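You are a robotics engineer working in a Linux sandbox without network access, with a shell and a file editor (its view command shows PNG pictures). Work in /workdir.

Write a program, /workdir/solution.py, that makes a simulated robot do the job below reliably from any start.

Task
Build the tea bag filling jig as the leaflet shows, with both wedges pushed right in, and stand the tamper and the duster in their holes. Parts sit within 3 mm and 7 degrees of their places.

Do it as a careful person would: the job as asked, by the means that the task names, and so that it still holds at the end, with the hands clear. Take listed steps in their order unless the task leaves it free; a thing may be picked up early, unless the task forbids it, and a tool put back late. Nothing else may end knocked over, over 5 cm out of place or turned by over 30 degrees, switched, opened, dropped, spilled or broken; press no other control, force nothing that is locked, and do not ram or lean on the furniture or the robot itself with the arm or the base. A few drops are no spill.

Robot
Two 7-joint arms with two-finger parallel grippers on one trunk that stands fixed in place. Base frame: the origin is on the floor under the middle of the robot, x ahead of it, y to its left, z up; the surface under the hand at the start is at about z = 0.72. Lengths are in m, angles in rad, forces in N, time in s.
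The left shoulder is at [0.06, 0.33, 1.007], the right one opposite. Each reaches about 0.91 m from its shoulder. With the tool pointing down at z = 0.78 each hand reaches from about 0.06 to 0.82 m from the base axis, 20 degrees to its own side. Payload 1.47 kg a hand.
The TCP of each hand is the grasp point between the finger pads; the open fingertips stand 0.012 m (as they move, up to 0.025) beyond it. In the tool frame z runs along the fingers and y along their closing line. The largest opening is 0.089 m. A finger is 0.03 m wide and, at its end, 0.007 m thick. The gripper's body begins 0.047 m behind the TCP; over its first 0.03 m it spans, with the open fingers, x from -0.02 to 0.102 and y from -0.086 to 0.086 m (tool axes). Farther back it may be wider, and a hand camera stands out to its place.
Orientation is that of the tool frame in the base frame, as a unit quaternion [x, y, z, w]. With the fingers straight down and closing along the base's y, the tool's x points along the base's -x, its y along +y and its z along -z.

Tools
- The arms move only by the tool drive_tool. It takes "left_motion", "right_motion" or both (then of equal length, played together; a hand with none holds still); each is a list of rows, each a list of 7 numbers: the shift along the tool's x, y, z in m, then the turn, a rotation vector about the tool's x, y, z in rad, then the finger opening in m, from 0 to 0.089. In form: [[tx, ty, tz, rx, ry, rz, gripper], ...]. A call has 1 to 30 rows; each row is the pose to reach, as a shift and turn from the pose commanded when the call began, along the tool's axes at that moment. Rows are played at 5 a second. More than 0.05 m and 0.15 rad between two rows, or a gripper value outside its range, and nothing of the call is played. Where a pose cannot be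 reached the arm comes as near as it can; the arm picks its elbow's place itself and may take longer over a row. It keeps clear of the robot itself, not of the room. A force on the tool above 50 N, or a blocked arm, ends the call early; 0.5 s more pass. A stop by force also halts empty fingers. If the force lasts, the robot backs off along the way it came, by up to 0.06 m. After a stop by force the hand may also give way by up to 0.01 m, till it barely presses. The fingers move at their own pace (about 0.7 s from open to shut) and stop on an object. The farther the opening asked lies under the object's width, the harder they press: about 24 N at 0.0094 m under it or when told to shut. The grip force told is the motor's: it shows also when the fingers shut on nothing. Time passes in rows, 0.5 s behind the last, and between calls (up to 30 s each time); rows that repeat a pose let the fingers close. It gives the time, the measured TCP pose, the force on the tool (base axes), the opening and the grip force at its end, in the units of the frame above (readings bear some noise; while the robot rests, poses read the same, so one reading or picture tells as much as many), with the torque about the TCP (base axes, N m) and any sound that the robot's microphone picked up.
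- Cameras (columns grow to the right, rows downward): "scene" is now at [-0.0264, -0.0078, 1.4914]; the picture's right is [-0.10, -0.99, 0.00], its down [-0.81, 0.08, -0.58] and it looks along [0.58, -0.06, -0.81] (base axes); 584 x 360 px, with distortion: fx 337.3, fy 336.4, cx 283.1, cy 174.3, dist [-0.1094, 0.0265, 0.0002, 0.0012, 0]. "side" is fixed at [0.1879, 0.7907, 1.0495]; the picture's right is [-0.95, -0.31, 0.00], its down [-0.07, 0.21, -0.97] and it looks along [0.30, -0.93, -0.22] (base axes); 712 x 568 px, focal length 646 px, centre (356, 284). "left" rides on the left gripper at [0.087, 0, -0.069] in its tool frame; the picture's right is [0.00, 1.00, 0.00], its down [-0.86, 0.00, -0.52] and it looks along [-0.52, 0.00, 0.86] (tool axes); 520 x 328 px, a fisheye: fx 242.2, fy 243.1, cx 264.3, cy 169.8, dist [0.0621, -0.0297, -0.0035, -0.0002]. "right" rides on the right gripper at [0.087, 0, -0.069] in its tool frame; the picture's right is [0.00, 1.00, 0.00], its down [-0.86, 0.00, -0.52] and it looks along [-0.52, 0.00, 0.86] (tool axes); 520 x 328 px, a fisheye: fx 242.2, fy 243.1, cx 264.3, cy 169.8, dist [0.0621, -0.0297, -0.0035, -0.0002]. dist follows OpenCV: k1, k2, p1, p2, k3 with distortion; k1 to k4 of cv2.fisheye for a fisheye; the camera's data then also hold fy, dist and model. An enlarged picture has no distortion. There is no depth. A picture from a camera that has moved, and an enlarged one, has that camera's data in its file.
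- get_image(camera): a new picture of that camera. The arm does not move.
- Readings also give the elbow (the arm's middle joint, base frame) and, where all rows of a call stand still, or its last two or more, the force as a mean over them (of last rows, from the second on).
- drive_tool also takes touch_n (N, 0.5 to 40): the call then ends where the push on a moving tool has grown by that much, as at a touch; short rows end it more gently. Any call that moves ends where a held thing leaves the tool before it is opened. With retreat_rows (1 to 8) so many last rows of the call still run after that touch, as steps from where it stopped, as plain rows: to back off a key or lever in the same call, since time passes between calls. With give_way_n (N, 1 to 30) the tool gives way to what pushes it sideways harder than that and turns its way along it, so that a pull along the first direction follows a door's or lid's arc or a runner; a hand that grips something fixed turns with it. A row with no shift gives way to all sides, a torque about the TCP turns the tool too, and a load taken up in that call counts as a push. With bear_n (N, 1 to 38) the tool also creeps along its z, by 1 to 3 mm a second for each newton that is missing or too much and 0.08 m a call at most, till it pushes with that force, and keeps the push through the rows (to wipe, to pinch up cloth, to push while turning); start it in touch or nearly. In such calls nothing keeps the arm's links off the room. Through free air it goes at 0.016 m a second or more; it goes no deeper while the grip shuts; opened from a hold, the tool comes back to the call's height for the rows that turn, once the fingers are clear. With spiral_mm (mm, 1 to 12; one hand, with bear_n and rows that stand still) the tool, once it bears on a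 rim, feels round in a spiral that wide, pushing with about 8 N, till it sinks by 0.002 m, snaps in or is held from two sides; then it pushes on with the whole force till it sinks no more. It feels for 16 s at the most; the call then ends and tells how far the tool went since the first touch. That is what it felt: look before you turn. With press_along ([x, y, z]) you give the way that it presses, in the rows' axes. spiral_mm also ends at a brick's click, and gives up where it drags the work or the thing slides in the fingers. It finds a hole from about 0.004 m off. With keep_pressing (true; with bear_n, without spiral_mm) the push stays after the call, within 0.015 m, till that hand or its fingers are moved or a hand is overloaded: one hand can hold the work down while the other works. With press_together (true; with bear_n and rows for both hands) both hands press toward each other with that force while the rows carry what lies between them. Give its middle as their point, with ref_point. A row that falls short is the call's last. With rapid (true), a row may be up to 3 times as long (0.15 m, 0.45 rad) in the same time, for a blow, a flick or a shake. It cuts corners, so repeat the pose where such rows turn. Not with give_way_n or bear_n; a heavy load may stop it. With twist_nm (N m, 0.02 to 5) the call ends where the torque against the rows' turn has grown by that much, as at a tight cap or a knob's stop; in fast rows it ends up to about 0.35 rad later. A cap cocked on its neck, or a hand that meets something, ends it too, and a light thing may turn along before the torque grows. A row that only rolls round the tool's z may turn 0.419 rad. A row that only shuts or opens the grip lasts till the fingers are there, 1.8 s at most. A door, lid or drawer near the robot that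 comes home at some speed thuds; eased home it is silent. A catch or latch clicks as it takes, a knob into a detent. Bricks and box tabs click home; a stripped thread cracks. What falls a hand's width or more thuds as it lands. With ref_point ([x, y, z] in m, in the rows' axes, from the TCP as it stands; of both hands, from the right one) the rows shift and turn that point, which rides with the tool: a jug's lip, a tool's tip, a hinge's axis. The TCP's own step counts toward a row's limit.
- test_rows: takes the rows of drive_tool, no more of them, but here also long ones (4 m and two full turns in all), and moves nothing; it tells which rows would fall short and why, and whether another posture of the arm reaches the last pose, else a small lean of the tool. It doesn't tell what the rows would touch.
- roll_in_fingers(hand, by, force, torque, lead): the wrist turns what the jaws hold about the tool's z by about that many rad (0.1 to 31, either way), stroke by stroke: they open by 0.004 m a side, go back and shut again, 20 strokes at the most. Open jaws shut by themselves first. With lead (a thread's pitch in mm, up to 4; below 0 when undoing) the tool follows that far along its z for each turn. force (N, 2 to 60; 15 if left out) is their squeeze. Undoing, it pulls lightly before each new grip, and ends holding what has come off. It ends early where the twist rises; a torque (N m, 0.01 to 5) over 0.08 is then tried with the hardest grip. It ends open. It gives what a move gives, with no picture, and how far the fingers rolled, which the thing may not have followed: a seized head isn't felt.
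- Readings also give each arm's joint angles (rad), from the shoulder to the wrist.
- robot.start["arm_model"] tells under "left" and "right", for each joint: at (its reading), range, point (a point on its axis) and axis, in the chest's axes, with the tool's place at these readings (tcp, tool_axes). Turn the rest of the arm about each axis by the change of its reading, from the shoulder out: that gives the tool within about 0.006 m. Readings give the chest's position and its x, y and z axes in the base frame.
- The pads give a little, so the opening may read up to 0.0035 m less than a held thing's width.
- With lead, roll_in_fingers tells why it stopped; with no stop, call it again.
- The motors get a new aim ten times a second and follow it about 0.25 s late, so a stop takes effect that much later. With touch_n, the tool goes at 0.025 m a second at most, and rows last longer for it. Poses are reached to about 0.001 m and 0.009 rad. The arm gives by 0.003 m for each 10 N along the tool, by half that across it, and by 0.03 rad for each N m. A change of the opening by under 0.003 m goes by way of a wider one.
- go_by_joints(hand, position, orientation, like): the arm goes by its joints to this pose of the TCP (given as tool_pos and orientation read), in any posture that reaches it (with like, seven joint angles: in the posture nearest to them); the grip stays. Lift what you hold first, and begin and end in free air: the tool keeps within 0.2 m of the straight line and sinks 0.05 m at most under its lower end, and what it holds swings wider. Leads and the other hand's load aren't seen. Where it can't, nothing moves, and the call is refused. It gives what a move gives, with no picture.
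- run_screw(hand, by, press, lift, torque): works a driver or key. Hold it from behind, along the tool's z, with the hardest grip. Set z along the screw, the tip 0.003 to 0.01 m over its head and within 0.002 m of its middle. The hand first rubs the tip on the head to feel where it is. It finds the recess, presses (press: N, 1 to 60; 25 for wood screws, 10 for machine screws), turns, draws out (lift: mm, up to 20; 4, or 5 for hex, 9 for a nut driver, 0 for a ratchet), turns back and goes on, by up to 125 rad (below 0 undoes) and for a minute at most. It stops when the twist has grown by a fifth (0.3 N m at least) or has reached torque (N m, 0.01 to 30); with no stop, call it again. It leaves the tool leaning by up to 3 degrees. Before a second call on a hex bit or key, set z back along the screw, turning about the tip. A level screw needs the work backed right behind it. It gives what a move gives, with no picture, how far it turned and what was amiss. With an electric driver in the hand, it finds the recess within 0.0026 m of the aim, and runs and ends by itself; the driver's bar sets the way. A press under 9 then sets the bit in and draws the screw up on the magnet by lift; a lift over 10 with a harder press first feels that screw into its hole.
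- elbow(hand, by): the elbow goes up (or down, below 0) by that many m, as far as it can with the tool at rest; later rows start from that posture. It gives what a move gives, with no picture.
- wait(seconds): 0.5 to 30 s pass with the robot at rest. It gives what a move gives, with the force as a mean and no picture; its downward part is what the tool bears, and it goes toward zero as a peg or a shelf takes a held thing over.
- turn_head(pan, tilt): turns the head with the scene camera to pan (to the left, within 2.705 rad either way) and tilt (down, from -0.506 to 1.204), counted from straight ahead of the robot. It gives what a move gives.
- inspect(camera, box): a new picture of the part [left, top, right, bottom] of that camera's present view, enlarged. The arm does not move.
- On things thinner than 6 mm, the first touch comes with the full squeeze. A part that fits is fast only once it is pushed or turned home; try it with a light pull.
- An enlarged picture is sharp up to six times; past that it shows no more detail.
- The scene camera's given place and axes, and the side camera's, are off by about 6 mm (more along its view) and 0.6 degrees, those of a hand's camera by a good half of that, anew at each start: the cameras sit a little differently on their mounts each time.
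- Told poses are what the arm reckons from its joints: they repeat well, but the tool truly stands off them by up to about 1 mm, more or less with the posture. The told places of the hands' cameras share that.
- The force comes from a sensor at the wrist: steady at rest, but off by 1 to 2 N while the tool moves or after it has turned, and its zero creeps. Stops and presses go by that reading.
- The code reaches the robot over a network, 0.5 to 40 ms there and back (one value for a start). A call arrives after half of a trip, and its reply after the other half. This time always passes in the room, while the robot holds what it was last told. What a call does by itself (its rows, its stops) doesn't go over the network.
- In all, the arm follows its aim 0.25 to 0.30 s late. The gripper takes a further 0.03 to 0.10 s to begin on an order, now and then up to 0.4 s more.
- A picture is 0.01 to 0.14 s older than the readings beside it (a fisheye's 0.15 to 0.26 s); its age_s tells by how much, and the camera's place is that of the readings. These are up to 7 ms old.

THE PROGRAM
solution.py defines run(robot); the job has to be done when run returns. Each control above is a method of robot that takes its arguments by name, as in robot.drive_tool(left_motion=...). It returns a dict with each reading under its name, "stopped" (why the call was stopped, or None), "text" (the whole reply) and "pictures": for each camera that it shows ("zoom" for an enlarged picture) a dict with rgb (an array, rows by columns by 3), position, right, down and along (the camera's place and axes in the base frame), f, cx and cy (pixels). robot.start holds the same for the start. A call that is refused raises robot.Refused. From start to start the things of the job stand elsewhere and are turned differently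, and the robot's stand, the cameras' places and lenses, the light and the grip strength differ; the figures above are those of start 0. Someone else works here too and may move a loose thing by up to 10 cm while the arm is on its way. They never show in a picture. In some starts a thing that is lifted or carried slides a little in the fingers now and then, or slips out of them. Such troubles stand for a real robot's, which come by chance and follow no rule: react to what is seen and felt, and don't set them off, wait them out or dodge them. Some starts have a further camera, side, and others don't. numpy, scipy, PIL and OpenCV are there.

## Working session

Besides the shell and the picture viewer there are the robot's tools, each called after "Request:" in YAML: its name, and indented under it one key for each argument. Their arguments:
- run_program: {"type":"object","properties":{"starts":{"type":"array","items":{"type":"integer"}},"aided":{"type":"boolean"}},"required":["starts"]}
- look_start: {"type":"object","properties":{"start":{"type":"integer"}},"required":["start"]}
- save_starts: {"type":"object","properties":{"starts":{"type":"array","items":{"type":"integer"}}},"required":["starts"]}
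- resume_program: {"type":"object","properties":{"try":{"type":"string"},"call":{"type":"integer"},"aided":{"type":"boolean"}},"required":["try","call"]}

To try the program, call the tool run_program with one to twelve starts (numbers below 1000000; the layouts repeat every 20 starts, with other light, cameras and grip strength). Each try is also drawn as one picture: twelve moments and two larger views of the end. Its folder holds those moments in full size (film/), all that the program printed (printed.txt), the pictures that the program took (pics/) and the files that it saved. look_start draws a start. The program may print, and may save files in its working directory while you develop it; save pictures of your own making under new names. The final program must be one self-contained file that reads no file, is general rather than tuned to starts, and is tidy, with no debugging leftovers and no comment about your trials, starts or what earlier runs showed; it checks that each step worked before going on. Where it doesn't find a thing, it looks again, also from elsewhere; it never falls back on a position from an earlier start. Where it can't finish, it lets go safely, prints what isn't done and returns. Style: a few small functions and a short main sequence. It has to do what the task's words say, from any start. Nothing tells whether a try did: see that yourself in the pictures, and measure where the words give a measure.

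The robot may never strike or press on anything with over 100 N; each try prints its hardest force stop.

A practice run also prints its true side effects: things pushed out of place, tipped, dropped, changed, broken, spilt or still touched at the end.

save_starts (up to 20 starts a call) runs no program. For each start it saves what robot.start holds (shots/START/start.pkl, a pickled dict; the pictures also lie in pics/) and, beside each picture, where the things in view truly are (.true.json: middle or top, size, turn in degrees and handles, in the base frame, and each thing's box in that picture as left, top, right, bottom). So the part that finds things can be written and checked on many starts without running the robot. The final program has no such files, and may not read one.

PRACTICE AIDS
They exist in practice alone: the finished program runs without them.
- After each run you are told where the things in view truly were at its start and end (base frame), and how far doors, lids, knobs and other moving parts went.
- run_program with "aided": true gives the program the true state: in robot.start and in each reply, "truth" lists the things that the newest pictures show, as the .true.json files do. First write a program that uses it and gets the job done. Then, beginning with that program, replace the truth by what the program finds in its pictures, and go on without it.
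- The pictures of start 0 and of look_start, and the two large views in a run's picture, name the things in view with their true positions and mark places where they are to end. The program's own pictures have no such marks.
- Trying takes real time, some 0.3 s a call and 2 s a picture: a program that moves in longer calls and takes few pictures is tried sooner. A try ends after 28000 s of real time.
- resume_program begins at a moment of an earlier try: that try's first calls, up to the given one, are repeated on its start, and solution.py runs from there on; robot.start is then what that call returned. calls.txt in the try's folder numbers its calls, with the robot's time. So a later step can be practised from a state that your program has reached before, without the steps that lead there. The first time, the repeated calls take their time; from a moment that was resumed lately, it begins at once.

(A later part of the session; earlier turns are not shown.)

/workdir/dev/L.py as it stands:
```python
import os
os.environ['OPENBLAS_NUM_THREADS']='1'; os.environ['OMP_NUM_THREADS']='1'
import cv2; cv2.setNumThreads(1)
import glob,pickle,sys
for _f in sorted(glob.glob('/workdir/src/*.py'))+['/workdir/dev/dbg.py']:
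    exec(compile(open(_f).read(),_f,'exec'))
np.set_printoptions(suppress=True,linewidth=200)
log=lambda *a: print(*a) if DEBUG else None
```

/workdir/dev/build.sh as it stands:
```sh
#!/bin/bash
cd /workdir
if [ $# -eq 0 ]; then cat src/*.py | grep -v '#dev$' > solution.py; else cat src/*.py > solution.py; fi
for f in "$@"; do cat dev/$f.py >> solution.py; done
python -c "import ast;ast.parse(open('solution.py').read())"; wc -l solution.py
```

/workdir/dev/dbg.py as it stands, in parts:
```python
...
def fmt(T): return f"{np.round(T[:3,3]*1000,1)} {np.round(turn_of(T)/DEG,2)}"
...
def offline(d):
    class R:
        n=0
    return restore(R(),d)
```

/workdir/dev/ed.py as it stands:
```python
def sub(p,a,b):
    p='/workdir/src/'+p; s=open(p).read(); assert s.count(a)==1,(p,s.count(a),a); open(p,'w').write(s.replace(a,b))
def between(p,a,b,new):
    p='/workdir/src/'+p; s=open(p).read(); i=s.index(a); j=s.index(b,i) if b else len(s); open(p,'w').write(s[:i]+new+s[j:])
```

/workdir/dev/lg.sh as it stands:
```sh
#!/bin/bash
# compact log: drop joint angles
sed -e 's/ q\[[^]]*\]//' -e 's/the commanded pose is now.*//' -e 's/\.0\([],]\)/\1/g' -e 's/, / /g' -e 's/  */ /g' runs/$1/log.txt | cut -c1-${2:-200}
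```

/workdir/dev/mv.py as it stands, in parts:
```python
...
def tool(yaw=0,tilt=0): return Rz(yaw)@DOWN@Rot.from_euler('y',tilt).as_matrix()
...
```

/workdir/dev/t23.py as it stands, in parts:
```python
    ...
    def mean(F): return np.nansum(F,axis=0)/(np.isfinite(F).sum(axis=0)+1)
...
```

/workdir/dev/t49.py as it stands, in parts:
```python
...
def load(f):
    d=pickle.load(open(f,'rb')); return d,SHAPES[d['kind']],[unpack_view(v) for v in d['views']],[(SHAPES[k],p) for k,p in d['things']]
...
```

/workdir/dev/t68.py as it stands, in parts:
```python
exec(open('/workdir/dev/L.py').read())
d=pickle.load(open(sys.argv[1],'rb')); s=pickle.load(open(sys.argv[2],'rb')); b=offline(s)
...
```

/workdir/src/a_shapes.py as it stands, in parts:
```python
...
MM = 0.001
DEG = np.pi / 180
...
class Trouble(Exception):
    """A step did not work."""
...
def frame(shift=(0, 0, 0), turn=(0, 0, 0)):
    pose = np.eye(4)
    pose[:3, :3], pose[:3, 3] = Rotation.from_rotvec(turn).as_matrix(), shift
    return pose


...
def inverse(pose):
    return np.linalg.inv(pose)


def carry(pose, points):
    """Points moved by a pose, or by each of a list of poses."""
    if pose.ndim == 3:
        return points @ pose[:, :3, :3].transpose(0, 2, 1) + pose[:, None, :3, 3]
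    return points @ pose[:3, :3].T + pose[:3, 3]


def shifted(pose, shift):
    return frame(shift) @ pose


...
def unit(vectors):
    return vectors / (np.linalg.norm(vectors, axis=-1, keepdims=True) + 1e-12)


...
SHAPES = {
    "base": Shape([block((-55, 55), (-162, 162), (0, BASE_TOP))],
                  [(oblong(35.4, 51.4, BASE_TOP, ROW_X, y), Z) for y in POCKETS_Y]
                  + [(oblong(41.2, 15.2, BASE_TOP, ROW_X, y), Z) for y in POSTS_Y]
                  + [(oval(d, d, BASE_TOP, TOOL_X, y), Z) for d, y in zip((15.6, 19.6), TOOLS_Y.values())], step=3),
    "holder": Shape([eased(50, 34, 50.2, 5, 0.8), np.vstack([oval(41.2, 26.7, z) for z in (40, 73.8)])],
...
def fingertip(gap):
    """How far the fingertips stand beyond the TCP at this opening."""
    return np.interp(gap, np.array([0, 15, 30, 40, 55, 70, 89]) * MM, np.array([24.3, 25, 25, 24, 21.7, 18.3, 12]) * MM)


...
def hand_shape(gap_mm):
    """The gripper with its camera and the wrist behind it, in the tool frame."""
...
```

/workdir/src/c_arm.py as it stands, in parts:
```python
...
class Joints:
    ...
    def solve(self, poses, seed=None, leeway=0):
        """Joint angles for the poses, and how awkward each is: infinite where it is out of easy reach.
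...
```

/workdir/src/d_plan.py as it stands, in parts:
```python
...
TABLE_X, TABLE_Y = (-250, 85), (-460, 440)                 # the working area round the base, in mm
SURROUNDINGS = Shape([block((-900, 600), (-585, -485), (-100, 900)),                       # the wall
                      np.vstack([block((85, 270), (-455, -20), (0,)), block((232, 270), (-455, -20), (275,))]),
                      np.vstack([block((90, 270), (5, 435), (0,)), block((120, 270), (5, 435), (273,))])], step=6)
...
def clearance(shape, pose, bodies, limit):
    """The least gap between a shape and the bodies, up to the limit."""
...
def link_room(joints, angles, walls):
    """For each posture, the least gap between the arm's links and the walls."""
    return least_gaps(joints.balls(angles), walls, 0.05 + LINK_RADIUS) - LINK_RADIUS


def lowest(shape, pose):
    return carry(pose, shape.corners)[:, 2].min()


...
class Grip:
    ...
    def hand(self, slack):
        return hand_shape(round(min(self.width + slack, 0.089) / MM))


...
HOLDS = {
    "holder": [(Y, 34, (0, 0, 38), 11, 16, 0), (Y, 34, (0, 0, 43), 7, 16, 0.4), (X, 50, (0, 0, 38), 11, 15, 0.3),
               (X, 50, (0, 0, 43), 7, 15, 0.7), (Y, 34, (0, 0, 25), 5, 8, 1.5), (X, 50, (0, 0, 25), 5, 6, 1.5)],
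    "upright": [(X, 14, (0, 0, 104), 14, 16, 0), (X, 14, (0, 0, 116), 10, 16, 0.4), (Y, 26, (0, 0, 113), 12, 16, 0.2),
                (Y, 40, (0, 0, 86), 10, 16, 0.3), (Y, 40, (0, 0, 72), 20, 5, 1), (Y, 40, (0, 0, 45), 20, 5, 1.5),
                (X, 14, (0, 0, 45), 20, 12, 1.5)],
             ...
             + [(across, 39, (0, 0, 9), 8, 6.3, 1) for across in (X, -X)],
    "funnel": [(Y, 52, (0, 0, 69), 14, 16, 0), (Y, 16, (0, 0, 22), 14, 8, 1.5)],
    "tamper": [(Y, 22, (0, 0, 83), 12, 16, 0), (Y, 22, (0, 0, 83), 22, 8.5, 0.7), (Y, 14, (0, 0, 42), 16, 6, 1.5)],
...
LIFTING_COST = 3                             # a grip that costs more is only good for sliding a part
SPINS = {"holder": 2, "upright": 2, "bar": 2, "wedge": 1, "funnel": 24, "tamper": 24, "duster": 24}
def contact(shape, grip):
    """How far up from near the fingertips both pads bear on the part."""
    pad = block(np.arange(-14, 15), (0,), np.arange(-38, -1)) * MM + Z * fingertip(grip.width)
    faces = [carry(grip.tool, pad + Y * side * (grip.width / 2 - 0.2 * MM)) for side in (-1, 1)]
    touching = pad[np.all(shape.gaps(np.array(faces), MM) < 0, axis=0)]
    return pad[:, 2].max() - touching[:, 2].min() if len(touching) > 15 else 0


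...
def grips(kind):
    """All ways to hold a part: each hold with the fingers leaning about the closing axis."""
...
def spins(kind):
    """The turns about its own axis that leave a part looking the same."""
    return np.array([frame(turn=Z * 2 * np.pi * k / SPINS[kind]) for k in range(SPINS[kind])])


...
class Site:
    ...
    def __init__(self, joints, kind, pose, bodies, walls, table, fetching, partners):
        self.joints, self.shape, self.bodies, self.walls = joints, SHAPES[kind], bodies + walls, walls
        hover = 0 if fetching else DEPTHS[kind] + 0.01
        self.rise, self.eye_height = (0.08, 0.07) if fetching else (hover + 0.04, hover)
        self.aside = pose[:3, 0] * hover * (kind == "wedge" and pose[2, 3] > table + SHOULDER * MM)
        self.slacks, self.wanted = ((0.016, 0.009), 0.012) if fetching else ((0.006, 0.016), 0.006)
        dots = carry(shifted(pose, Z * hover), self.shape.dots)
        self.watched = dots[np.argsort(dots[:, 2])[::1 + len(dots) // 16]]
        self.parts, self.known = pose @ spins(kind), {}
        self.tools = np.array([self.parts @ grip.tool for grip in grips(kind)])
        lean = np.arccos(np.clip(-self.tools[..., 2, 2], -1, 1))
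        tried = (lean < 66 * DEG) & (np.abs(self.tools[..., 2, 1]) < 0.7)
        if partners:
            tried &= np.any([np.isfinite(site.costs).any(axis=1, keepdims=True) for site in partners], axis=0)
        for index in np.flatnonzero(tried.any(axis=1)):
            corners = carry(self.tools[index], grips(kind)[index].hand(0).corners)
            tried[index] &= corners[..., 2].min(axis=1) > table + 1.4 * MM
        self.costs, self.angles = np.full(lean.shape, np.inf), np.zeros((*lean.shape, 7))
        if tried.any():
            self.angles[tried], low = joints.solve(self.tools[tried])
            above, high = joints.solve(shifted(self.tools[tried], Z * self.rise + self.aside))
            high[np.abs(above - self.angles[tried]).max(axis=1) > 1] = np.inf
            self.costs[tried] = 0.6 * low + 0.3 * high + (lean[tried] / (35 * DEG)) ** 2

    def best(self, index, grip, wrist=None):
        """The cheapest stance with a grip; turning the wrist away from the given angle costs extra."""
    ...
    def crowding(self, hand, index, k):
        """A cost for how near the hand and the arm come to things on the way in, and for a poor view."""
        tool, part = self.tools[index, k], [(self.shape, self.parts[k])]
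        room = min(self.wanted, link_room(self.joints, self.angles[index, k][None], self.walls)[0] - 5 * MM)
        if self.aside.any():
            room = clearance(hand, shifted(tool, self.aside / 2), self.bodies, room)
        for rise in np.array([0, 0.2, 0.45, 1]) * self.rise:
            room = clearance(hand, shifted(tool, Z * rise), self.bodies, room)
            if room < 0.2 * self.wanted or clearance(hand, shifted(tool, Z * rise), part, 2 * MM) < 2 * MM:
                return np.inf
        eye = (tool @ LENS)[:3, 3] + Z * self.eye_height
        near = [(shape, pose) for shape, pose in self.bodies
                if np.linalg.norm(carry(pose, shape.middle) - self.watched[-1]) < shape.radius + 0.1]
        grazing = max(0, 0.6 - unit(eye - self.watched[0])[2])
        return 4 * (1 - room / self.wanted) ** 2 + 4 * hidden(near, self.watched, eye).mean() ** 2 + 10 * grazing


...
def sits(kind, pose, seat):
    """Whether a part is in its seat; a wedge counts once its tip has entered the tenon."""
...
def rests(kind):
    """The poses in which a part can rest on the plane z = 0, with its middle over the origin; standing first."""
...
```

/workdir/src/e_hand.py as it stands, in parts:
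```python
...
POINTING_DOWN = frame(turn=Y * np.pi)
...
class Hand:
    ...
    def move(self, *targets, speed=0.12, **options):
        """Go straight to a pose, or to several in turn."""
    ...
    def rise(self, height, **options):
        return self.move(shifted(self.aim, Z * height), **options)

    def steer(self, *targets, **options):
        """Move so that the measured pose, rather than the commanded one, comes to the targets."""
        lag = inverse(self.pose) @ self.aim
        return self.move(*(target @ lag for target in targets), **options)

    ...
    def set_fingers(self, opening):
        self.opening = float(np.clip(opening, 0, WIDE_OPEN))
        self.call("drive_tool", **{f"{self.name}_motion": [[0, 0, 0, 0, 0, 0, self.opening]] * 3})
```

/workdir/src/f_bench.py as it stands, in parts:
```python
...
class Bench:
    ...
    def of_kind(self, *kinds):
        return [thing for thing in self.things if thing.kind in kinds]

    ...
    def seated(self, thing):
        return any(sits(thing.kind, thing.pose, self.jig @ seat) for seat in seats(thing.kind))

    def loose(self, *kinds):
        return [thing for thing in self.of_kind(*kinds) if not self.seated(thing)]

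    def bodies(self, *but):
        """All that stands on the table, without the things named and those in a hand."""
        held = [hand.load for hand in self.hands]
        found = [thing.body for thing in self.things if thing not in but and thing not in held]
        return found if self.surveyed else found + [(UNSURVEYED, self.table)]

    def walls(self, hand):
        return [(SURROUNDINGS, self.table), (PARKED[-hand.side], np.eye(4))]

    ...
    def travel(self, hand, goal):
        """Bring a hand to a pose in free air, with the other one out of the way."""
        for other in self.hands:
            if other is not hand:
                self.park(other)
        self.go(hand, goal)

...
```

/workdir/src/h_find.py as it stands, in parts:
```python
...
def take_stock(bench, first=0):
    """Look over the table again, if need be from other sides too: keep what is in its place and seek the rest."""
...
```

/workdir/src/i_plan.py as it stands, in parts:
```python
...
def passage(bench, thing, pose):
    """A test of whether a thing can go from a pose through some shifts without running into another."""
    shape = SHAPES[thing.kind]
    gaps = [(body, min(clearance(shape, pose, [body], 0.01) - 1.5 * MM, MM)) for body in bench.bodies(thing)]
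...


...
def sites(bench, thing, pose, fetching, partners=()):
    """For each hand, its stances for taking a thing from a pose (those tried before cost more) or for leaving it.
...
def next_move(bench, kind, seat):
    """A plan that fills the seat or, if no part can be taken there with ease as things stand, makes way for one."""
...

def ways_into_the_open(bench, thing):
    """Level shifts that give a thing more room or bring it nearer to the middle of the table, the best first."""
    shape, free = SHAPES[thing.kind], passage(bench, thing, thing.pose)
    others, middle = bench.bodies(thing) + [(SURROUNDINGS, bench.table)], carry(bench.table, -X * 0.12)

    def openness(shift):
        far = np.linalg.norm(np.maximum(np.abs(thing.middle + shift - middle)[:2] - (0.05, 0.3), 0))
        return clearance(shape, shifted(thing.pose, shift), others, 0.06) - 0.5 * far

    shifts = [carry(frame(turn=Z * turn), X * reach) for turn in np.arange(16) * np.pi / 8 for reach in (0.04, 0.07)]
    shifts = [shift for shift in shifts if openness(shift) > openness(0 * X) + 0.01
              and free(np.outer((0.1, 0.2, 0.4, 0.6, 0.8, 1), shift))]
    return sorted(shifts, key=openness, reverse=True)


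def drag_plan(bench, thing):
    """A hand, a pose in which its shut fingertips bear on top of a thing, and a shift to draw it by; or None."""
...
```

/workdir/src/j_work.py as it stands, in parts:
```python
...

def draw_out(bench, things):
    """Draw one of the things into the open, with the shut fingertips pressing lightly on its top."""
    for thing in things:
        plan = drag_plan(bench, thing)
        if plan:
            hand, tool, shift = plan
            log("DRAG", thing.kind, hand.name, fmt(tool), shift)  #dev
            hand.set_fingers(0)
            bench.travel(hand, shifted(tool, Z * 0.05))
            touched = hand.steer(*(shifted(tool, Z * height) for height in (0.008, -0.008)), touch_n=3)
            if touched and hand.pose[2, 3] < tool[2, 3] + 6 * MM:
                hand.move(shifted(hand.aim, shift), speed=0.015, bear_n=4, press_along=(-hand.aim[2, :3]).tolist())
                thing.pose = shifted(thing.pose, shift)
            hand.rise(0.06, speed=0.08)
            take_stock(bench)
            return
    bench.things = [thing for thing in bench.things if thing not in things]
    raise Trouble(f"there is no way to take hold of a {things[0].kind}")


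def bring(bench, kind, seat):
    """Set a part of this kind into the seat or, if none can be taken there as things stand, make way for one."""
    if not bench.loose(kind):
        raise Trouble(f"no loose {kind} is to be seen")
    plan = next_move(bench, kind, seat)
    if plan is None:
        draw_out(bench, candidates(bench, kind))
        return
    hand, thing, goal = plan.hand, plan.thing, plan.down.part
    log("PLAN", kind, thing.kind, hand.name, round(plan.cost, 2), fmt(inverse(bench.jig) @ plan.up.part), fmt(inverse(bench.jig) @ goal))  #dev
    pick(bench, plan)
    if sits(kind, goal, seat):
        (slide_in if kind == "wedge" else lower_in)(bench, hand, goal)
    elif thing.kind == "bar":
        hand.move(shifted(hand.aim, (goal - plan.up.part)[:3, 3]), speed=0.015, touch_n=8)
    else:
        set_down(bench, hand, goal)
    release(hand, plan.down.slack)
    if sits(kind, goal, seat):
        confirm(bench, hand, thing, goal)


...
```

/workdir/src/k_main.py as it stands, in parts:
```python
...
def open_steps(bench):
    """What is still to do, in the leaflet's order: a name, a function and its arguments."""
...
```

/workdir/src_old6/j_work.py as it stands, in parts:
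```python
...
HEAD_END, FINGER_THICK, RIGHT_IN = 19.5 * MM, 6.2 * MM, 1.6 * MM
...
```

View /workdir/v/t68.png

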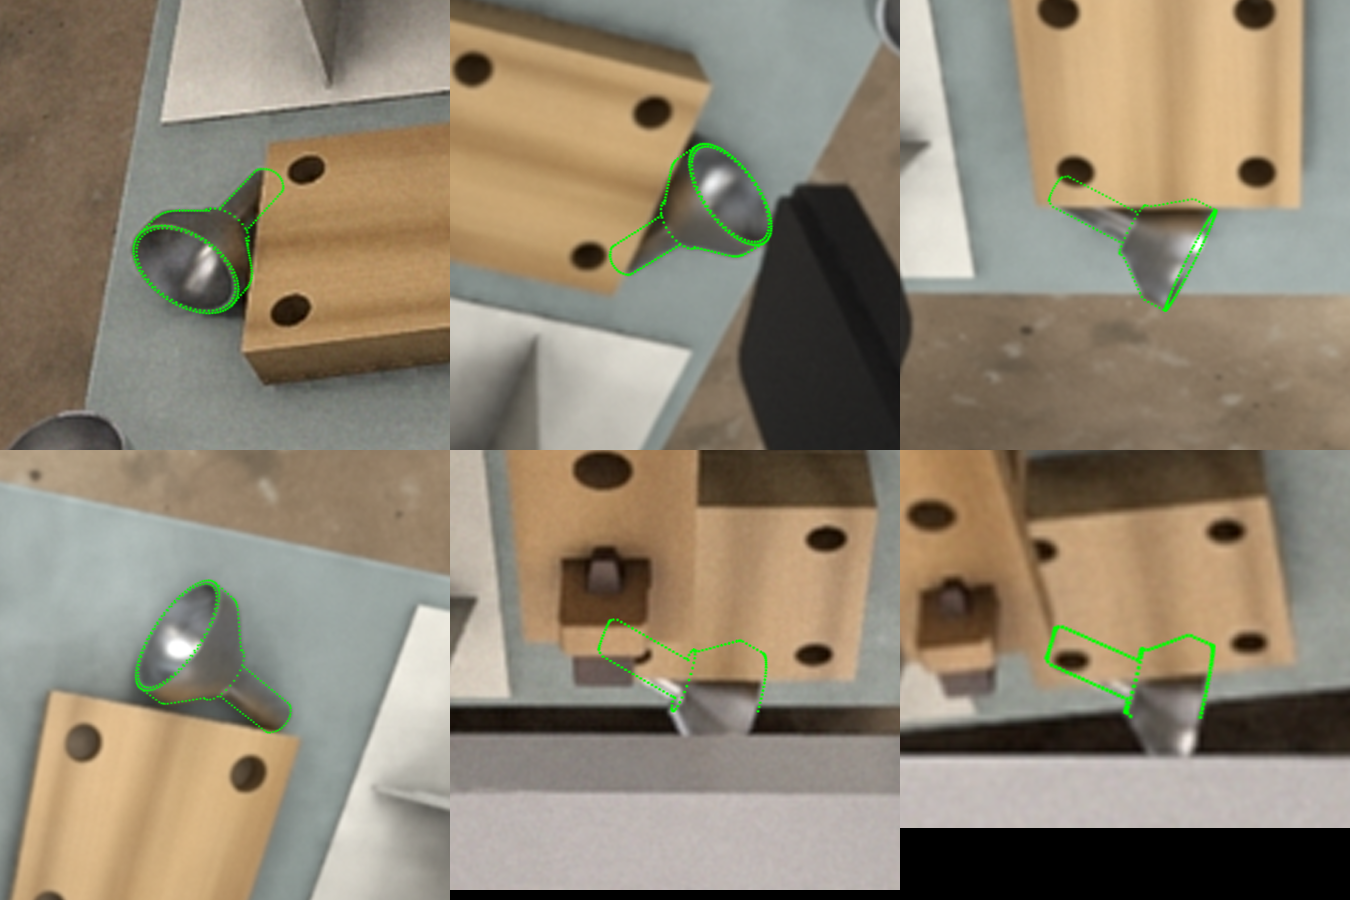

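```bash
cd /workdir; cat > dev/t69.py <<'E'
# make cases: a funnel lying on its side, rolled until it meets something
exec(open('/workdir/dev/L.py').read())
rng=np.random.default_rng(0); cases=[]
fs=sorted(glob.glob('runs/02[89]_*/s*_funnel.pkl')+glob.glob('runs/03[01]_*/s*_funnel.pkl'))
sh=SHAPES['funnel']; rest=rests('funnel')[1]
while len(cases)<80:
    f=fs[rng.integers(len(fs))]; b=offline(pickle.load(open(f,'rb'))); L=b.loose('funnel')
    if not L: continue
    t=L[rng.integers(len(L))]; a=rng.uniform(0,2*np.pi)
    p=t.pose[:3,3]*(1,1,0)+[*(rng.uniform(0.05,0.12)*np.array([np.cos(a),np.sin(a)])),b.jig[2,3]]
    pose=frame(p,Z*rng.uniform(0,2*np.pi))@rest; bodies=b.bodies(t)+[(SURROUNDINGS,b.table)]
    if clearance(sh,pose,bodies,0.01)<2*MM: continue
    apex=carry(pose,-Z*25*MM); sgn=rng.choice((-1,1)); hit=None
    for ang in np.arange(0,240,0.5)*DEG:
        q=frame(apex,Z*sgn*ang)@frame(-apex)@pose; m=carry(inverse(b.table)@q,Z*0.063)*1000
        if not(TABLE_X[0]<m[0] and TABLE_Y[0]<m[1]<TABLE_Y[1]): break
        if clearance(sh,q,bodies,0.01)<0.7*MM: hit=q; break
    if hit is None: continue
    near=min(bodies,key=lambda o:clearance(sh,hit,[o],0.01)); name=next((k for k,s in SHAPES.items() if s is near[0]),'wall')
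    cases.append((f,b.things.index(t),hit@frame(turn=Z*rng.uniform(0,6.28)),name))
pickle.dump(cases,open('data/rolled.pkl','wb'))
from collections import Counter; print(Counter(c[3] for c in cases))
E
cat > dev/t70.py <<'E'
exec(open('/workdir/dev/L.py').read())
cases=pickle.load(open('data/rolled.pkl','rb')); part,n=int(sys.argv[1]),int(sys.argv[2])
only=[int(a) for a in sys.argv[3:]]
for i,(f,k,pose,name) in enumerate(cases):
    if i%n!=part or (only and i not in only): continue
    b=offline(pickle.load(open(f,'rb'))); t=b.things[k]; t.pose=pose; t0=time.time()
    seat=next(a[-1] for a in open_steps(b) if a[0].startswith('funnel'))
    p=next_move(b,'funnel',seat)
    if p: r=f"{p.thing.kind} {'same' if p.thing is t else 'other'} {'seat' if sits('funnel',p.down.part,seat) else 'stop'} {p.hand.name} w{p.grip.width*1000:.0f} gc{p.grip.cost:.1f} cost {p.cost:.1f}"
    else:
        d=drag_plan(b,t); r='DRAG '+(str(np.round(d[2]*1000)) if d else 'none')
    print(i,name,np.round(carry(inverse(b.jig),t.middle)*1000),r,f"{time.time()-t0:.0f}s",flush=True)
E
time python dev/t69.py; (timeout 500 python dev/t70.py 0 2 > /tmp/a0.txt &  timeout 500 python dev/t70.py 1 2 > /tmp/a1.txt; wait); sort -n /tmp/a0.txt /tmp/a1.txt > /tmp/old70.txt; wc -l /tmp/old70.txt; grep -v "same seat" /tmp/old70.txt
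```

```text
Counter({'funnel rack': 52, 'base': 17, 'funnel': 10, 'wall': 1})
63 /tmp/old70.txt
0 funnel rack [-70. 236.  18.] funnel other stop left w52 gc0.0 cost 0.5 56s
1 funnel rack [-15. 384.  18.] funnel same stop left w52 gc0.0 cost 6.1 11s
3 funnel rack [-52. 253.  18.] funnel other stop left w52 gc0.0 cost 0.5 58s
4 funnel [-196.  270.   18.] funnel other stop left w52 gc0.0 cost 1.3 38s
5 base [-34. 196.  18.] funnel other seat right w52 gc0.0 cost 2.9 2s
7 funnel rack [-97. 223.  18.] funnel same stop right w16 gc1.5 cost 12.2 13s
10 funnel rack [-109.  281.   18.] funnel other stop left w52 gc0.0 cost 0.0 45s
11 funnel rack [-115.  235.   18.] DRAG [-65.  27.   0.] 79s
13 funnel [-127.  262.   18.] funnel same stop left w16 gc1.5 cost 12.0 7s
14 funnel rack [-88. 200.  18.] DRAG [-65. -27.   0.] 76s
15 funnel rack [-114.  372.   18.] funnel other stop left w52 gc0.0 cost 0.2 33s
17 wall [ 54. 422.  18.] funnel same stop left w16 gc1.5 cost 9.5 5s
18 funnel rack [-107.  307.   18.] funnel other stop left w52 gc0.0 cost 0.0 44s
19 base [-98. 167.  18.] funnel same stop left w16 gc1.5 cost 11.1 7s
22 funnel rack [-96. 354.  18.] funnel same stop left w16 gc1.5 cost 8.1 8s
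23 funnel rack [-114.  311.   18.] funnel same stop left w16 gc1.5 cost 8.0 7s
25 base [-70. 164.  18.] funnel other stop left w52 gc0.0 cost 0.2 48s
26 funnel rack [-109.  214.   18.] funnel same stop right w16 gc1.5 cost 8.5 10s
31 funnel rack [-134.  337.   18.] funnel same stop left w52 gc0.0 cost 5.8 11s
32 funnel rack [-125.  324.   18.] funnel other stop left w52 gc0.0 cost 0.5 35s
33 funnel rack [ 12. 386.  18.] funnel other stop left w52 gc0.0 cost 0.7 9s
34 base [-101.   25.   18.] funnel same stop left w52 gc0.0 cost 8.7 9s
36 funnel rack [-22. 236.  18.] funnel same stop left w52 gc0.0 cost 6.5 10s
40 funnel [-207.  365.   18.] funnel other stop left w52 gc0.0 cost 0.3 32s
41 base [-56. 196.  18.] funnel same stop left w52 gc0.0 cost 5.8 11s
44 funnel [-195.  344.   18.] funnel other stop left w52 gc0.0 cost 0.0 45s
46 funnel rack [-76. 407.  18.] funnel other stop left w52 gc0.0 cost 0.6 29s
47 funnel [-174.  289.   18.] funnel other stop left w52 gc0.0 cost 0.4 39s
48 funnel [-96. 437.  18.] funnel other stop left w52 gc0.0 cost 0.2 39s
59 funnel rack [-126.  260.   18.] DRAG [-65. -27.   0.] 67s
63 funnel rack [-123.  293.   18.] funnel other stop left w52 gc0.0 cost 0.6 35s
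69 funnel rack [-106.  364.   18.] funnel other stop left w52 gc0.0 cost 0.6 30s
real	0m26.997s
user	0m26.825s
sys	0m0.108s
```

```bash
cd /workdir; sed -n 1,30p src/c_arm.py >/dev/null; grep -n "def fingertip" -A28 src/a_shapes.py; cat > dev/t71.py <<'E'
exec(open('/workdir/dev/L.py').read())
for hold in [(Y,52,(0,0,69),14,16,0),(Y,52,(0,0,69),14,10,0),(Y,52,(0,0,69),14,7,0),(Y,52,(0,0,69),8,7,0),(Y,52,(0,0,69),6,6,0),(Y,26,(0,0,38),14,6,0)]:
    HOLDS['funnel']=[hold]; grips.cache_clear(); out=[]
    for g in grips('funnel'):
        if g.tool[0,2]<-1e-6: continue
        lean=np.degrees(np.arccos(-g.tool[2,2])); tip=carry(g.tool,Z*fingertip(g.width))
        out.append(f"{lean:.0f}:b{contact(SHAPES['funnel'],g)*1000:.0f}({tip[0]*1000:.0f},{tip[2]*1000:.0f})")
    print(hold[1:5],' '.join(out))
E
python dev/t71.py
```

```text
244:def fingertip(gap):
245-    """How far the fingertips stand beyond the TCP at this opening."""
246-    return np.interp(gap, np.array([0, 15, 30, 40, 55, 70, 89]) * MM, np.array([24.3, 25, 25, 24, 21.7, 18.3, 12]) * MM)
247-
248-
249-@lru_cache(None)
250-def hand_shape(gap_mm):
251-    """The gripper with its camera and the wrist behind it, in the tool frame."""
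252-    half, tip = gap_mm / 2, fingertip(gap_mm * MM) / MM
253-    knuckle_y, knuckle_z = (np.interp(gap_mm, [0, 30, 55, 89], v) for v in ([52, 66, 76, 87], [-40, -47, -55, -70]))
254-    finger = [block((-16, 16), (half, half + 6.6), (tip - 41, tip)),
255-              block((-9, 9), (half + 6, half + 13.3), (tip - 41, tip - 9)),
256-              np.vstack([block((-14, 14), (half + 2, half + 16), (tip - 41,)),
257-                         block((-14, 14), (half / 2 + 5, half + 22), (tip - 68,))]),
258-              np.vstack([block((-8, 8), (half + 16,), (tip - 42,)), block((-8, 8), (45,), (knuckle_z - 26,)),
259-                         block((-8, 8), (knuckle_y,), (knuckle_z - 4, knuckle_z + 4))])]
260-    body = [np.vstack([block((-22, 22), (-51, 51), (-47,)), block((-36, 36), (-52, 52), (-125,)),
261-                       oval(80, 90, -160)]),
262-            lathed((84, -160), (84, -215)), block((-59, -30), (-20, 20), (-120, -81)),
263-            np.vstack([block((x,), (-14, 14), (z,)) for x, z in ((73, -77), (95, -65), (107, -87), (85, -99))]),
264-            np.vstack([block((30,), (-6, 6), (-130, -116)), block((82,), (-6, 6), (-97, -83))])]
265-    return Shape(finger + [piece * (1, -1, 1) for piece in finger] + body, step=3)
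266-
(52, (0, 0, 69), 14, 16) 0:b17(0,55) 0:b17(0,55) 10:b15(0,58) 20:b12(1,60) 30:b10(2,63) 40:b9(4,65) 50:b9(6,67) 60:b10(8,69) 70:b12(11,70) 80:b14(13,71) 90:b16(16,71) 100:b14(13,67) 110:b12(11,68) 120:b10(8,69) 130:b9(6,71) 140:b9(4,73) 150:b10(2,75)
(52, (0, 0, 69), 14, 10) 0:b17(6,55) 0:b17(-6,55) 10:b14(-6,58) 20:b10(-5,60) 30:b7(-4,63) 40:b5(-2,65) 50:b4(-0,67) 60:b5(2,69) 70:b6(5,70) 80:b8(7,71) 90:b10(10,71) 100:b8(7,67) 110:b6(5,68) 120:b5(2,69) 130:b4(-0,71) 140:b5(-2,73) 150:b7(-4,75)
(52, (0, 0, 69), 14, 7) 0:b17(9,55) 0:b17(-9,55) 10:b13(-9,58) 20:b9(-8,60) 30:b6(-7,63) 40:b3(-5,65) 70:b3(2,70) 80:b5(4,71) 90:b7(7,71) 100:b5(4,67) 110:b3(2,68) 140:b3(-5,73) 150:b6(-7,75) 160:b9(-8,78)
(52, (0, 0, 69), 8, 7) 0:b11(9,61) 0:b11(-9,61) 10:b7(-9,64) 20:b4(-8,66) 80:b4(4,77) 90:b7(7,77) 100:b4(4,61) 160:b4(-8,72)
(52, (0, 0, 69), 6, 6) 0:b9(10,63) 0:b9(-10,63) 10:b5(-10,66) 80:b3(3,79) 90:b6(6,79) 100:b3(3,59)
(26, (0, 0, 38), 14, 6) 
```

```bash
cd /workdir; cat > dev/t72.py <<'E'
exec(open('/workdir/dev/L.py').read())
cases=pickle.load(open('data/rolled.pkl','rb')); part=int(sys.argv[1])
b=offline(pickle.load(open('runs/034_start132/s416_funnel.pkl','rb')))
k=next(i for i,t in enumerate(b.things) if t.kind=='funnel' and t.pose[2,2]<0.9)
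cases.append(('runs/034_start132/s416_funnel.pkl',k,b.things[k].pose,'real'))
base=HOLDS['funnel'][:2]
HOLDS['funnel']=base+[(Y,52,(0,0,69),14,11,0.011),(Y,52,(0,0,69),14,9,0.012),(Y,52,(0,0,69),14,7,0.013)]; grips.cache_clear()
G=grips('funnel'); grp=np.array([int(round(g.cost*1000))%10 if int(round(g.cost*1000))%100>10 else 0 for g in G])
for i,(f,k,pose,name) in enumerate(cases):
    if i%2!=part: continue
    b=offline(pickle.load(open(f,'rb'))); t=b.things[k]; t.pose=pose
    b.things=[o for o in b.things if o is t or o.kind!='funnel' or b.seated(o)]
    S=sites(b,t,pose,True); r=[]
    for n in range(4):
        r.append(min([s.best(j,g).cost+g.cost for s in S for j,g in enumerate(G) if grp[j]==n and g.cost<=LIFTING_COST and np.isfinite(s.costs[j]).any()],default=np.inf))
        if n==0 and np.isfinite(r[0]): break
    if not np.isfinite(r[0]): print(i,name,np.round(carry(inverse(b.jig),t.middle)*1000),np.round(r,1),flush=True)
E
(timeout 560 python dev/t72.py 0 > /tmp/a0.txt &  timeout 560 python dev/t72.py 1 > /tmp/a1.txt; wait); sort -n /tmp/a0.txt /tmp/a1.txt
```

```text
5 base [-34. 196.  18.] [inf inf inf inf]
10 funnel rack [-109.  281.   18.] [inf 2.3 1.7 2. ]
11 funnel rack [-115.  235.   18.] [inf 1.6 1.6 2.1]
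14 funnel rack [-88. 200.  18.] [inf 0.9 1.3 1.7]
25 base [-70. 164.  18.] [inf 2.2 1.6 1.7]
33 funnel rack [ 12. 386.  18.] [inf 2.4 1.7 1.7]
50 funnel rack [-76. 360.  18.] [inf 2.1 1.8 1.3]
52 funnel rack [-28. 217.  18.] [inf 1.4 1.5 2.4]
59 funnel rack [-126.  260.   18.] [inf 1.5 1.7 2.2]
60 funnel rack [-135.  259.   18.] [inf 0.8 0.8 1. ]
63 funnel rack [-123.  293.   18.] [inf 1.5 1.8 2.6]
70 funnel rack [-134.  272.   18.] [inf 1.5 1.3 1.4]
80 real [ -1. 380.  18.] [inf 0.9 1.3 1.5]
```

```bash
cd /workdir; cat runs/0[123]*/printed.txt | grep -i "setback" | grep -v "stopped on its way\|no loose" | cut -c1-70 | sort | uniq -c | sort -rn | head -30; grep -l DRAG runs/*/log.txt; grep -h -A3 DRAG runs/0[123]*/log.txt | grep DRAG | cut -c1-120; for f in runs/0[23]*/log.txt; do grep -h "PLAN\|held thing left" $f | grep -B1 "SETBACK.*held thing left" | grep PLAN | awk '{print $3}'; done | sort | uniq -c
```

```text
     19 Setback: no funnel is to be seen.
     13 Setback: the fingers met something on the way to the wedge.
     11 Setback: there is no way to bring a wedge to its seat.
     11 Setback: no upright is to be seen.
     10 Setback: there is no way to bring a tamper to its seat.
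     10 Setback: the wedge is out of reach.
      9 Setback: the funnel is not where it was.
      9 Setback: the fingers did not close on the wedge.
      5 Setback: the right hand has no free way.
      5 Setback: the fingers did not close on the funnel.
      3 Setback: the tamper is not in its seat.
      2 Setback: there is no way to take hold of a wedge.
      2 Setback: the upright is not where it was.
      2 Setback: the upright does not go in.
      2 Setback: the tamper does not go in.
      2 Setback: the holder is not where it was.
      2 Setback: the holder is not seen in the hand.
      1 Setback: there is no way to take hold of a tamper.
      1 Setback: the wedge is not right in.
      1 Setback: the wedge is not in its seat.
      1 Setback: the wedge does not go in.
runs/022_start31/log.txt
runs/024_start71/log.txt
runs/026_start92/log.txt
runs/034_start132/log.txt
DRAG wedge right [517.4  51.9 762.6] [ 68.88 166.3   -0.  ] [-7.00000000e-02  8.57252759e-18  0.00000000e+00]
DRAG wedge left [392.1 160.4 760.3] [-35.12 176.54   0.  ] [ 0.02678784 -0.06467157  0.        ]
DRAG wedge right [ 556.6 -120.7  782.7] [-33.39 167.87 -37.22] [-7.00000000e-02  8.57252759e-18  0.00000000e+00]
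DRAG upright right [ 582.8 -493.   789.5] [152.36 -30.31  -6.72] [-7.00000000e-02  8.57252759e-18  0.00000000e+00]
DRAG funnel left [562.4 324.6 799. ] [-68.88 166.3    0.  ] [-0.02678784  0.06467157  0.        ]
```

```bash
cd /workdir; cat > /tmp/e3.py <<'E'
exec(open('/workdir/dev/ed.py').read())
sub('d_plan.py','''"funnel": [(Y, 52, (0, 0, 69), 14, 16, 0), (Y, 16, (0, 0, 22), 14, 8, 1.5)],''','''"funnel": [(Y, 52, (0, 0, 69), 14, 16, 0), (Y, 52, (0, 0, 69), 14, 10, 1), (Y, 16, (0, 0, 22), 14, 8, 1.5)],''')
sub('d_plan.py','''        self.parts, self.known = pose @ spins(kind), {}
''','''        self.parts, self.table, self.known = pose @ spins(kind), table, {}
''')
sub('d_plan.py','''        tool, part = self.tools[index, k], [(self.shape, self.parts[k])]
''','''        tool, part = self.tools[index, k], [(self.shape, self.parts[k])]
        if lowest(hand, tool) < self.table + MM:
            return np.inf
''')
between('i_plan.py','def ways_into_the_open(',None,'''def rolls(thing):
    return SPINS[thing.kind] > 2 and abs(thing.pose[2, 2]) < 0.9


def ways_into_the_open(bench, thing):
    """Level shifts that give a thing more room or bring it nearer to the middle of the table, the best first."""
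    shape, free = SHAPES[thing.kind], passage(bench, thing, thing.pose)
    others, middle = bench.bodies(thing) + [(SURROUNDINGS, bench.table)], carry(bench.table, -X * 0.12)

    def openness(shift):
        far = np.linalg.norm(np.maximum(np.abs(thing.middle + shift - middle)[:2] - (0.05, 0.3), 0))
        return clearance(shape, shifted(thing.pose, shift), others, 0.06) - 0.5 * far

    reaches = (0.018,) if rolls(thing) else (0.04, 0.07)
    shifts = [carry(frame(turn=Z * turn), X * reach) for turn in np.arange(16) * np.pi / 8 for reach in reaches]
    shifts = [shift for shift in shifts if openness(shift) > openness(0 * X) + reaches[0] / 4
              and free(np.outer((0.1, 0.2, 0.4, 0.6, 0.8, 1), shift))]
    return sorted(shifts, key=openness, reverse=True)


def drag_plan(bench, thing):
    """A hand, a pose in which its shut fingertips bear on top of a thing, and a stroke to draw it by; or None.

    A round thing rolls half as far as the stroke goes, along under the fingertips' long edge, and stays under it.
    """
    skin = carry(thing.pose, SHAPES[thing.kind].skin)
    top = skin[skin[:, 2] > skin[:, 2].max() - 1.5 * MM].mean(axis=0)
    ways = np.array(list(product(np.arange(0, 360, 22.5), (0, -25, 25, -40, 40), (0, -10, 10))))
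    tools = np.array([frame(top + Z * FINGER_THICK * np.sin(abs(lean) * DEG), Z * heading * DEG)
                      @ frame(turn=X * lean * DEG) @ POINTING_DOWN @ frame(X * aside * MM - Z * fingertip(0))
                      for heading, lean, aside in ways])
    options = []
    for hand, shift in product(bench.hands, ways_into_the_open(bench, thing)[:6]):
        stroke = shift * (1 + rolls(thing))
        (angles, start), (_, end) = hand.joints.solve(tools), hand.joints.solve(shifted(tools, stroke + Z * 0.05))
        costs = start + end + np.abs(ways) @ (0, 1 / 25, 1 / 20)
        costs[link_room(hand.joints, angles, bench.walls(hand)) < 0.01] = np.inf
        if rolls(thing):
            costs[(tools[:, :3, 0] @ unit(stroke) * ways[:, 2] > -9.5) | (ways[:, 1] != 0)] = np.inf
        others = bench.bodies(thing) + bench.walls(hand)
        for k in np.argsort(costs)[:np.isfinite(costs).sum()]:
            if all(clearance(hand_shape(0), shifted(tools[k], step), others, 0.01) > 2.5 * MM
                   for step in (0 * Z, 0.02 * Z, 0.05 * Z, 0.2 * stroke, 0.5 * stroke, stroke)):
                options.append((costs[k] + 0.3 * len(options), hand, tools[k], stroke))
                break
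    return min(options, key=itemgetter(0))[1:] if options else None
''')
between('j_work.py','def draw_out(','def bring(','''def draw_out(bench, things):
    """Draw one of the things into the open, with the shut fingertips pressing lightly on its top."""
    for thing in things:
        plan = drag_plan(bench, thing)
        if plan:
            hand, tool, stroke = plan
            log("DRAG", thing.kind, hand.name, fmt(tool), stroke)  #dev
            hand.set_fingers(0)
            bench.travel(hand, shifted(tool, Z * 0.05))
            touched = hand.steer(*(shifted(tool, Z * height) for height in (0.008, -0.008)), touch_n=3)
            if touched and hand.pose[2, 3] < tool[2, 3] + 6 * MM:
                hand.move(shifted(hand.aim, stroke), speed=0.015, bear_n=2 if rolls(thing) else 4,
                          press_along=(-hand.aim[2, :3]).tolist())
                thing.pose = shifted(thing.pose, stroke / (1 + rolls(thing)))
            hand.rise(0.06, speed=0.08)
            take_stock(bench)
            return
    bench.things = [thing for thing in bench.things if thing not in things]
    raise Trouble(f"there is no way to take hold of a {things[0].kind}")


''')
E
python /tmp/e3.py; cat dev/mkres.py; cat > dev/t73.py <<'E'
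exec(open('/workdir/dev/L.py').read())
b=offline(pickle.load(open('runs/034_start132/s416_funnel.pkl','rb')))
t=[t for t in b.loose('funnel') if t.pose[2,2]<0.9][0]
seat=next(a[-1] for a in open_steps(b) if a[0].startswith('funnel'))
p=next_move(b,'funnel',seat); print(p.cost,p.hand.name,p.grip.cost,p.grip.width,p.up.slack,fmt(p.up.tool),np.round(p.up.tool[:3,:3],2),fmt(inverse(b.jig)@p.down.part))
print(np.round(ways_into_the_open(b,t),3)); d=drag_plan(b,t); print(d and (d[0].name,fmt(d[1]),d[2]))
E
time python dev/t73.py
```

```text
# usage: mkres.py snapshot.pkl  -> dev/x_state.py
import sys,base64,zlib,pickle,glob,os
d=pickle.load(open(sys.argv[1],'rb')); D=os.path.dirname(sys.argv[1])
if len(sys.argv)>2: D=sys.argv[2]
d['first']=(pickle.load(open(sorted(glob.glob(D+'/v*.pkl'))[0],'rb'))['views'],pickle.load(open(sorted(glob.glob(D+'/s*_*.pkl'))[0],'rb'))['things'])
open('/workdir/dev/x_state.py','w').write("\nimport base64,zlib\nSTATE=pickle.loads(zlib.decompress(base64.b64decode(%r)))\n"%base64.b64encode(zlib.compress(pickle.dumps(d))).decode())
print('call',d['n'])
6.392951950572536 left 1.5000000000000013 0.052000000000000005 0.016 [556.9 335.7 766.1] [ 12.12 165.89 -43.85] [[-0.98  0.17  0.1 ]
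 [ 0.1   0.86 -0.5 ]
 [-0.17 -0.48 -0.86]] [20. 31. 72.] [ 0.  0. 90.]
[[-0.007  0.017  0.   ]
 [-0.013  0.013  0.   ]
 [ 0.     0.018  0.   ]
 [-0.017  0.007  0.   ]
 [ 0.007  0.017  0.   ]
 [-0.018  0.     0.   ]]
('left', '[566.2 315.4 799. ] [-149.66  100.      0.  ]', array([-0.0137766 ,  0.03325966,  0.        ]))
real	0m5.704s
user	0m5.524s
sys	0m0.084s
```

```bash
cd /workdir; python dev/mkres.py runs/034_start132/s416_funnel.pkl; dev/build.sh dbg x_state
```

```text
call 416
2201 solution.py
```

Request:
resume_program:
  try: "034_start132"
  call: 416

```text
start 132: the program ran to its end; ended at 930 s after 144 calls; force stops 0; side effects: none; picture: runs/035_start132/film.png
truly, at the start (base frame, m): jig base middle [0.59, -0.065, 0.732], turned -90.0 degrees; bag holder middle [0.482, -0.46, 0.757], turned 41.0 degrees; bag holder middle [0.382, -0.113, 0.757], turned 56.0 degrees; bag holder middle [0.386, -0.258, 0.757], turned -174.0 degrees; bag holder middle [0.469, -0.316, 0.757], turned -38.0 degrees; upright middle [0.534, -0.338, 0.783], turned -139.0 degrees; upright middle [0.387, -0.197, 0.783], turned -48.0 degrees; funnel bar middle [0.462, -0.084, 0.726], turned -91.0 degrees; locking wedge middle [0.394, 0.09, 0.729], turned -32.0 degrees; locking wedge middle [0.431, 0.256, 0.729], turned -9.0 degrees; leaf funnel middle [0.425, 0.346, 0.757], turned 96.0 degrees; leaf funnel middle [0.525, 0.351, 0.757], turned 94.0 degrees; leaf funnel middle [0.423, 0.183, 0.757], turned 114.0 degrees; leaf funnel middle [0.607, 0.193, 0.761], turned -90.0 degrees; leaf tamper middle [0.632, -0.395, 0.771], turned -90.0 degrees; leaf duster middle [0.632, -0.45, 0.772], turned -90.0 degrees
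truly, at the end (base frame, m): jig base middle [0.59, -0.065, 0.732], turned -90.0 degrees; bag holder middle [0.611, -0.159, 0.765], turned 90.0 degrees; bag holder middle [0.61, -0.096, 0.765], turned 90.0 degrees; bag holder middle [0.61, 0.028, 0.765], turned -90.0 degrees; bag holder middle [0.61, -0.034, 0.765], turned -90.0 degrees; upright middle [0.61, 0.075, 0.791], turned -90.0 degrees; upright middle [0.61, -0.205, 0.791], turned -90.0 degrees; funnel bar middle [0.61, -0.065, 0.83], turned -90.0 degrees; locking wedge middle [0.61, -0.211, 0.845], turned -90.0 degrees; locking wedge middle [0.61, 0.081, 0.845], turned 90.0 degrees; leaf funnel middle [0.61, 0.028, 0.83], turned 67.0 degrees; leaf funnel middle [0.61, -0.034, 0.83], turned 175.0 degrees; leaf funnel middle [0.611, -0.158, 0.83], turned 86.0 degrees; leaf funnel middle [0.61, -0.096, 0.83], turned -119.0 degrees; leaf tamper middle [0.555, -0.015, 0.775], turned -47.0 degrees; leaf duster middle [0.555, -0.116, 0.776], turned -58.0 degrees
The jig is built.
```

```bash
cd /workdir; bash dev/lg.sh 035_start132 180 | head -34; cat > dev/x_roll.py <<'E'

HOLDS["funnel"].pop(1)
E
```

```text
PLAN funnel funnel left 6.39 [ 32.9 367.5 7.1] [-31.49 -66.52 8.04] [20. 31. 72.] [ 0. 0. 90.]
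 #417 682s l drive [0 0 0 0 0 0 68] -> [260 380 1060] F[-0.4 0.2 0.2] g67.5 
 #418 685s r go_by -> [260.1 -425.4 1060.2] F[0.1 1.9 -0.5] g88.8 
 #419 689s l go_by -> [556.9 335.7 836.2] F[0.4 -0.5 0.3] g67.5 
pick funnel left moved [ 0.6 0.8 -1. ] [0.22 0.17 0.03] 0.9 0.82
 #422 694s l drive [10.5 34.4 60.3 0.8 2.7 -7.3 68] {'touch_n': 5} -> [558.2 336.1 765.7] F[0 0.5 -0.3] g67.5 
 #423 695s l drive [0 0 0 0 0 0 40] -> [558.3 336.2 765.9] F[-0.1 0.9 0.2] g51.9 
 #424 698s l drive [-29.5 -86.6 -155 0 -0 0 40] -> [558.3 336.5 945.7] F[-0.2 0.3 -0.5] g51.9 
 REFUSED go_by_joints it found no way there; nothing moved
 #425 701s l drive [-46.5 -77.2 22.2 80 -93.5 1135.3 40] -> [593.6 254.2 971.3] F[-0.2 0.4 -0.5] g51.9 
 #426 705s l drive [-89.8 -5.3 31.4 -31.2 -133.4 1129.8 40] -> [614.6 165.9 1000.5] F[-0.4 0.8 -0.7] g51.9 
 #427 708s l drive [-54.5 69.3 41.1 -137.9 -54.7 1121.9 40] -> [619.7 74.7 1033.1] F[-0.7 0.7 -0.4] g51.9 
 #428 712s l drive [24.3 81.4 50 -131.3 90.2 1111.2 40] -> [609.2 -17.4 1068] F[-0.5 0.5 -0.5] g51.9 
 #429 713s l drive [-0 0 0 0 -0 -0 40] -> [609.3 -17.2 1068.1] F[-0.4 0.5 -0.5] g51.9 
 #430 718s l drive [-103.9 0 60 0 0 -0 40] {'touch_n': 8} -> [609.7 -16.7 948] F[-0.3 -0.2 -0.5] g51.9 
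 reg [ 0.9 0.4 -1.6] [-0.02 0.01 -0.07] 0.88 0.13
 reg [ 1.6 -0.1 -0.5] [-0. -0. 0.02] 0.92 0.67
 held [-0.3 -0.6 2.8] [-0.07 -1.11 -0.17] 0.78 0.66
 vs seat [-1. 0.4 73.6] [ 0.36 -0.95 0.42]
 #434 722s l drive [-20.1 -0.1 9 -3.3 16.6 9.1 40] {'touch_n': 6} -> [609.3 -15 926.7] F[0.4 0 -0.4] g51.9 
 reg [ 1. 0.2 -1.7] [-0.02 0.01 -0.07] 0.74 0.14
 reg [ 1.6 -0.1 -0.6] [ 0. -0.02 0.01] 0.91 0.62
 held [-0.1 -0. 0.2] [-0.08 -0.24 -0.17] 0.77 0.67
 vs seat [ 0.2 0.7 52.2] [ 0.03 -0.65 -0.11]
 #438 726s l drive [-6 -0.5 2.5 2 11.3 -0.4 40] {'touch_n': 6} -> [610.6 -14.6 920.4] F[-0.1 0.3 -0.3] g51.9 
 #439 728s l drive [-7.5 0.8 3.8 2 1.1 -0.4 40] {'touch_n': 6} -> [610 -14 911.8] F[0.4 -0.1 -0.2] g51.9 
 #440 732s l drive [-40.1 0.5 22.1 2 1.1 -0.4 40] {'touch_n': 6} -> [609.8 -14.3 874] F[-0.3 0.1 0.7] g51.9 stopped in row 16 (left hand): the force on the tool changed by as much 
 #441 733s l drive [0 0 0 0 0 0 58] -> [609.8 -14.3 874] F[-0.2 0.2 0.1] g57.6 
 #442 734s l drive [70.5 -0.8 -37.7 -0 -0 -0 58] -> [609.3 -14.4 953.3] F[-0.1 0.2 -0.1] g57.6 
 reg [ 0.5 0.1 -1.7] [-0.01 0. 0.01] 0.85 0.17
 reg [ 1.5 -0.1 -0.8] [-0.05 -0.03 0.07] 0.92 0.56
 seated [-0.3 -0. -0.1] [0.07 0.21 0.13] 0.75 0.74
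PLAN funnel funnel left 0.03 [-1.641e+02 4.101e+02 1.000e-01] [ 3.000e-02 -2.600e-01 -4.553e+01] [20. 93. 72.] [ -0. 0. -75.]
 #446 739s l drive [0 0 0 0 0 0 68] -> [609.3 -14.5 953.2] F[0 0.2 -0.1] g67.5 
```

```bash
cd /workdir; cat >> dev/x_roll.py <<'E'
_steps = open_steps
def open_steps(bench):
    return iter(()) if sum(map(bench.seated, bench.of_kind("funnel"))) > 2 else _steps(bench)
E
dev/build.sh dbg x_state x_roll
```

```text
2206 solution.py
```

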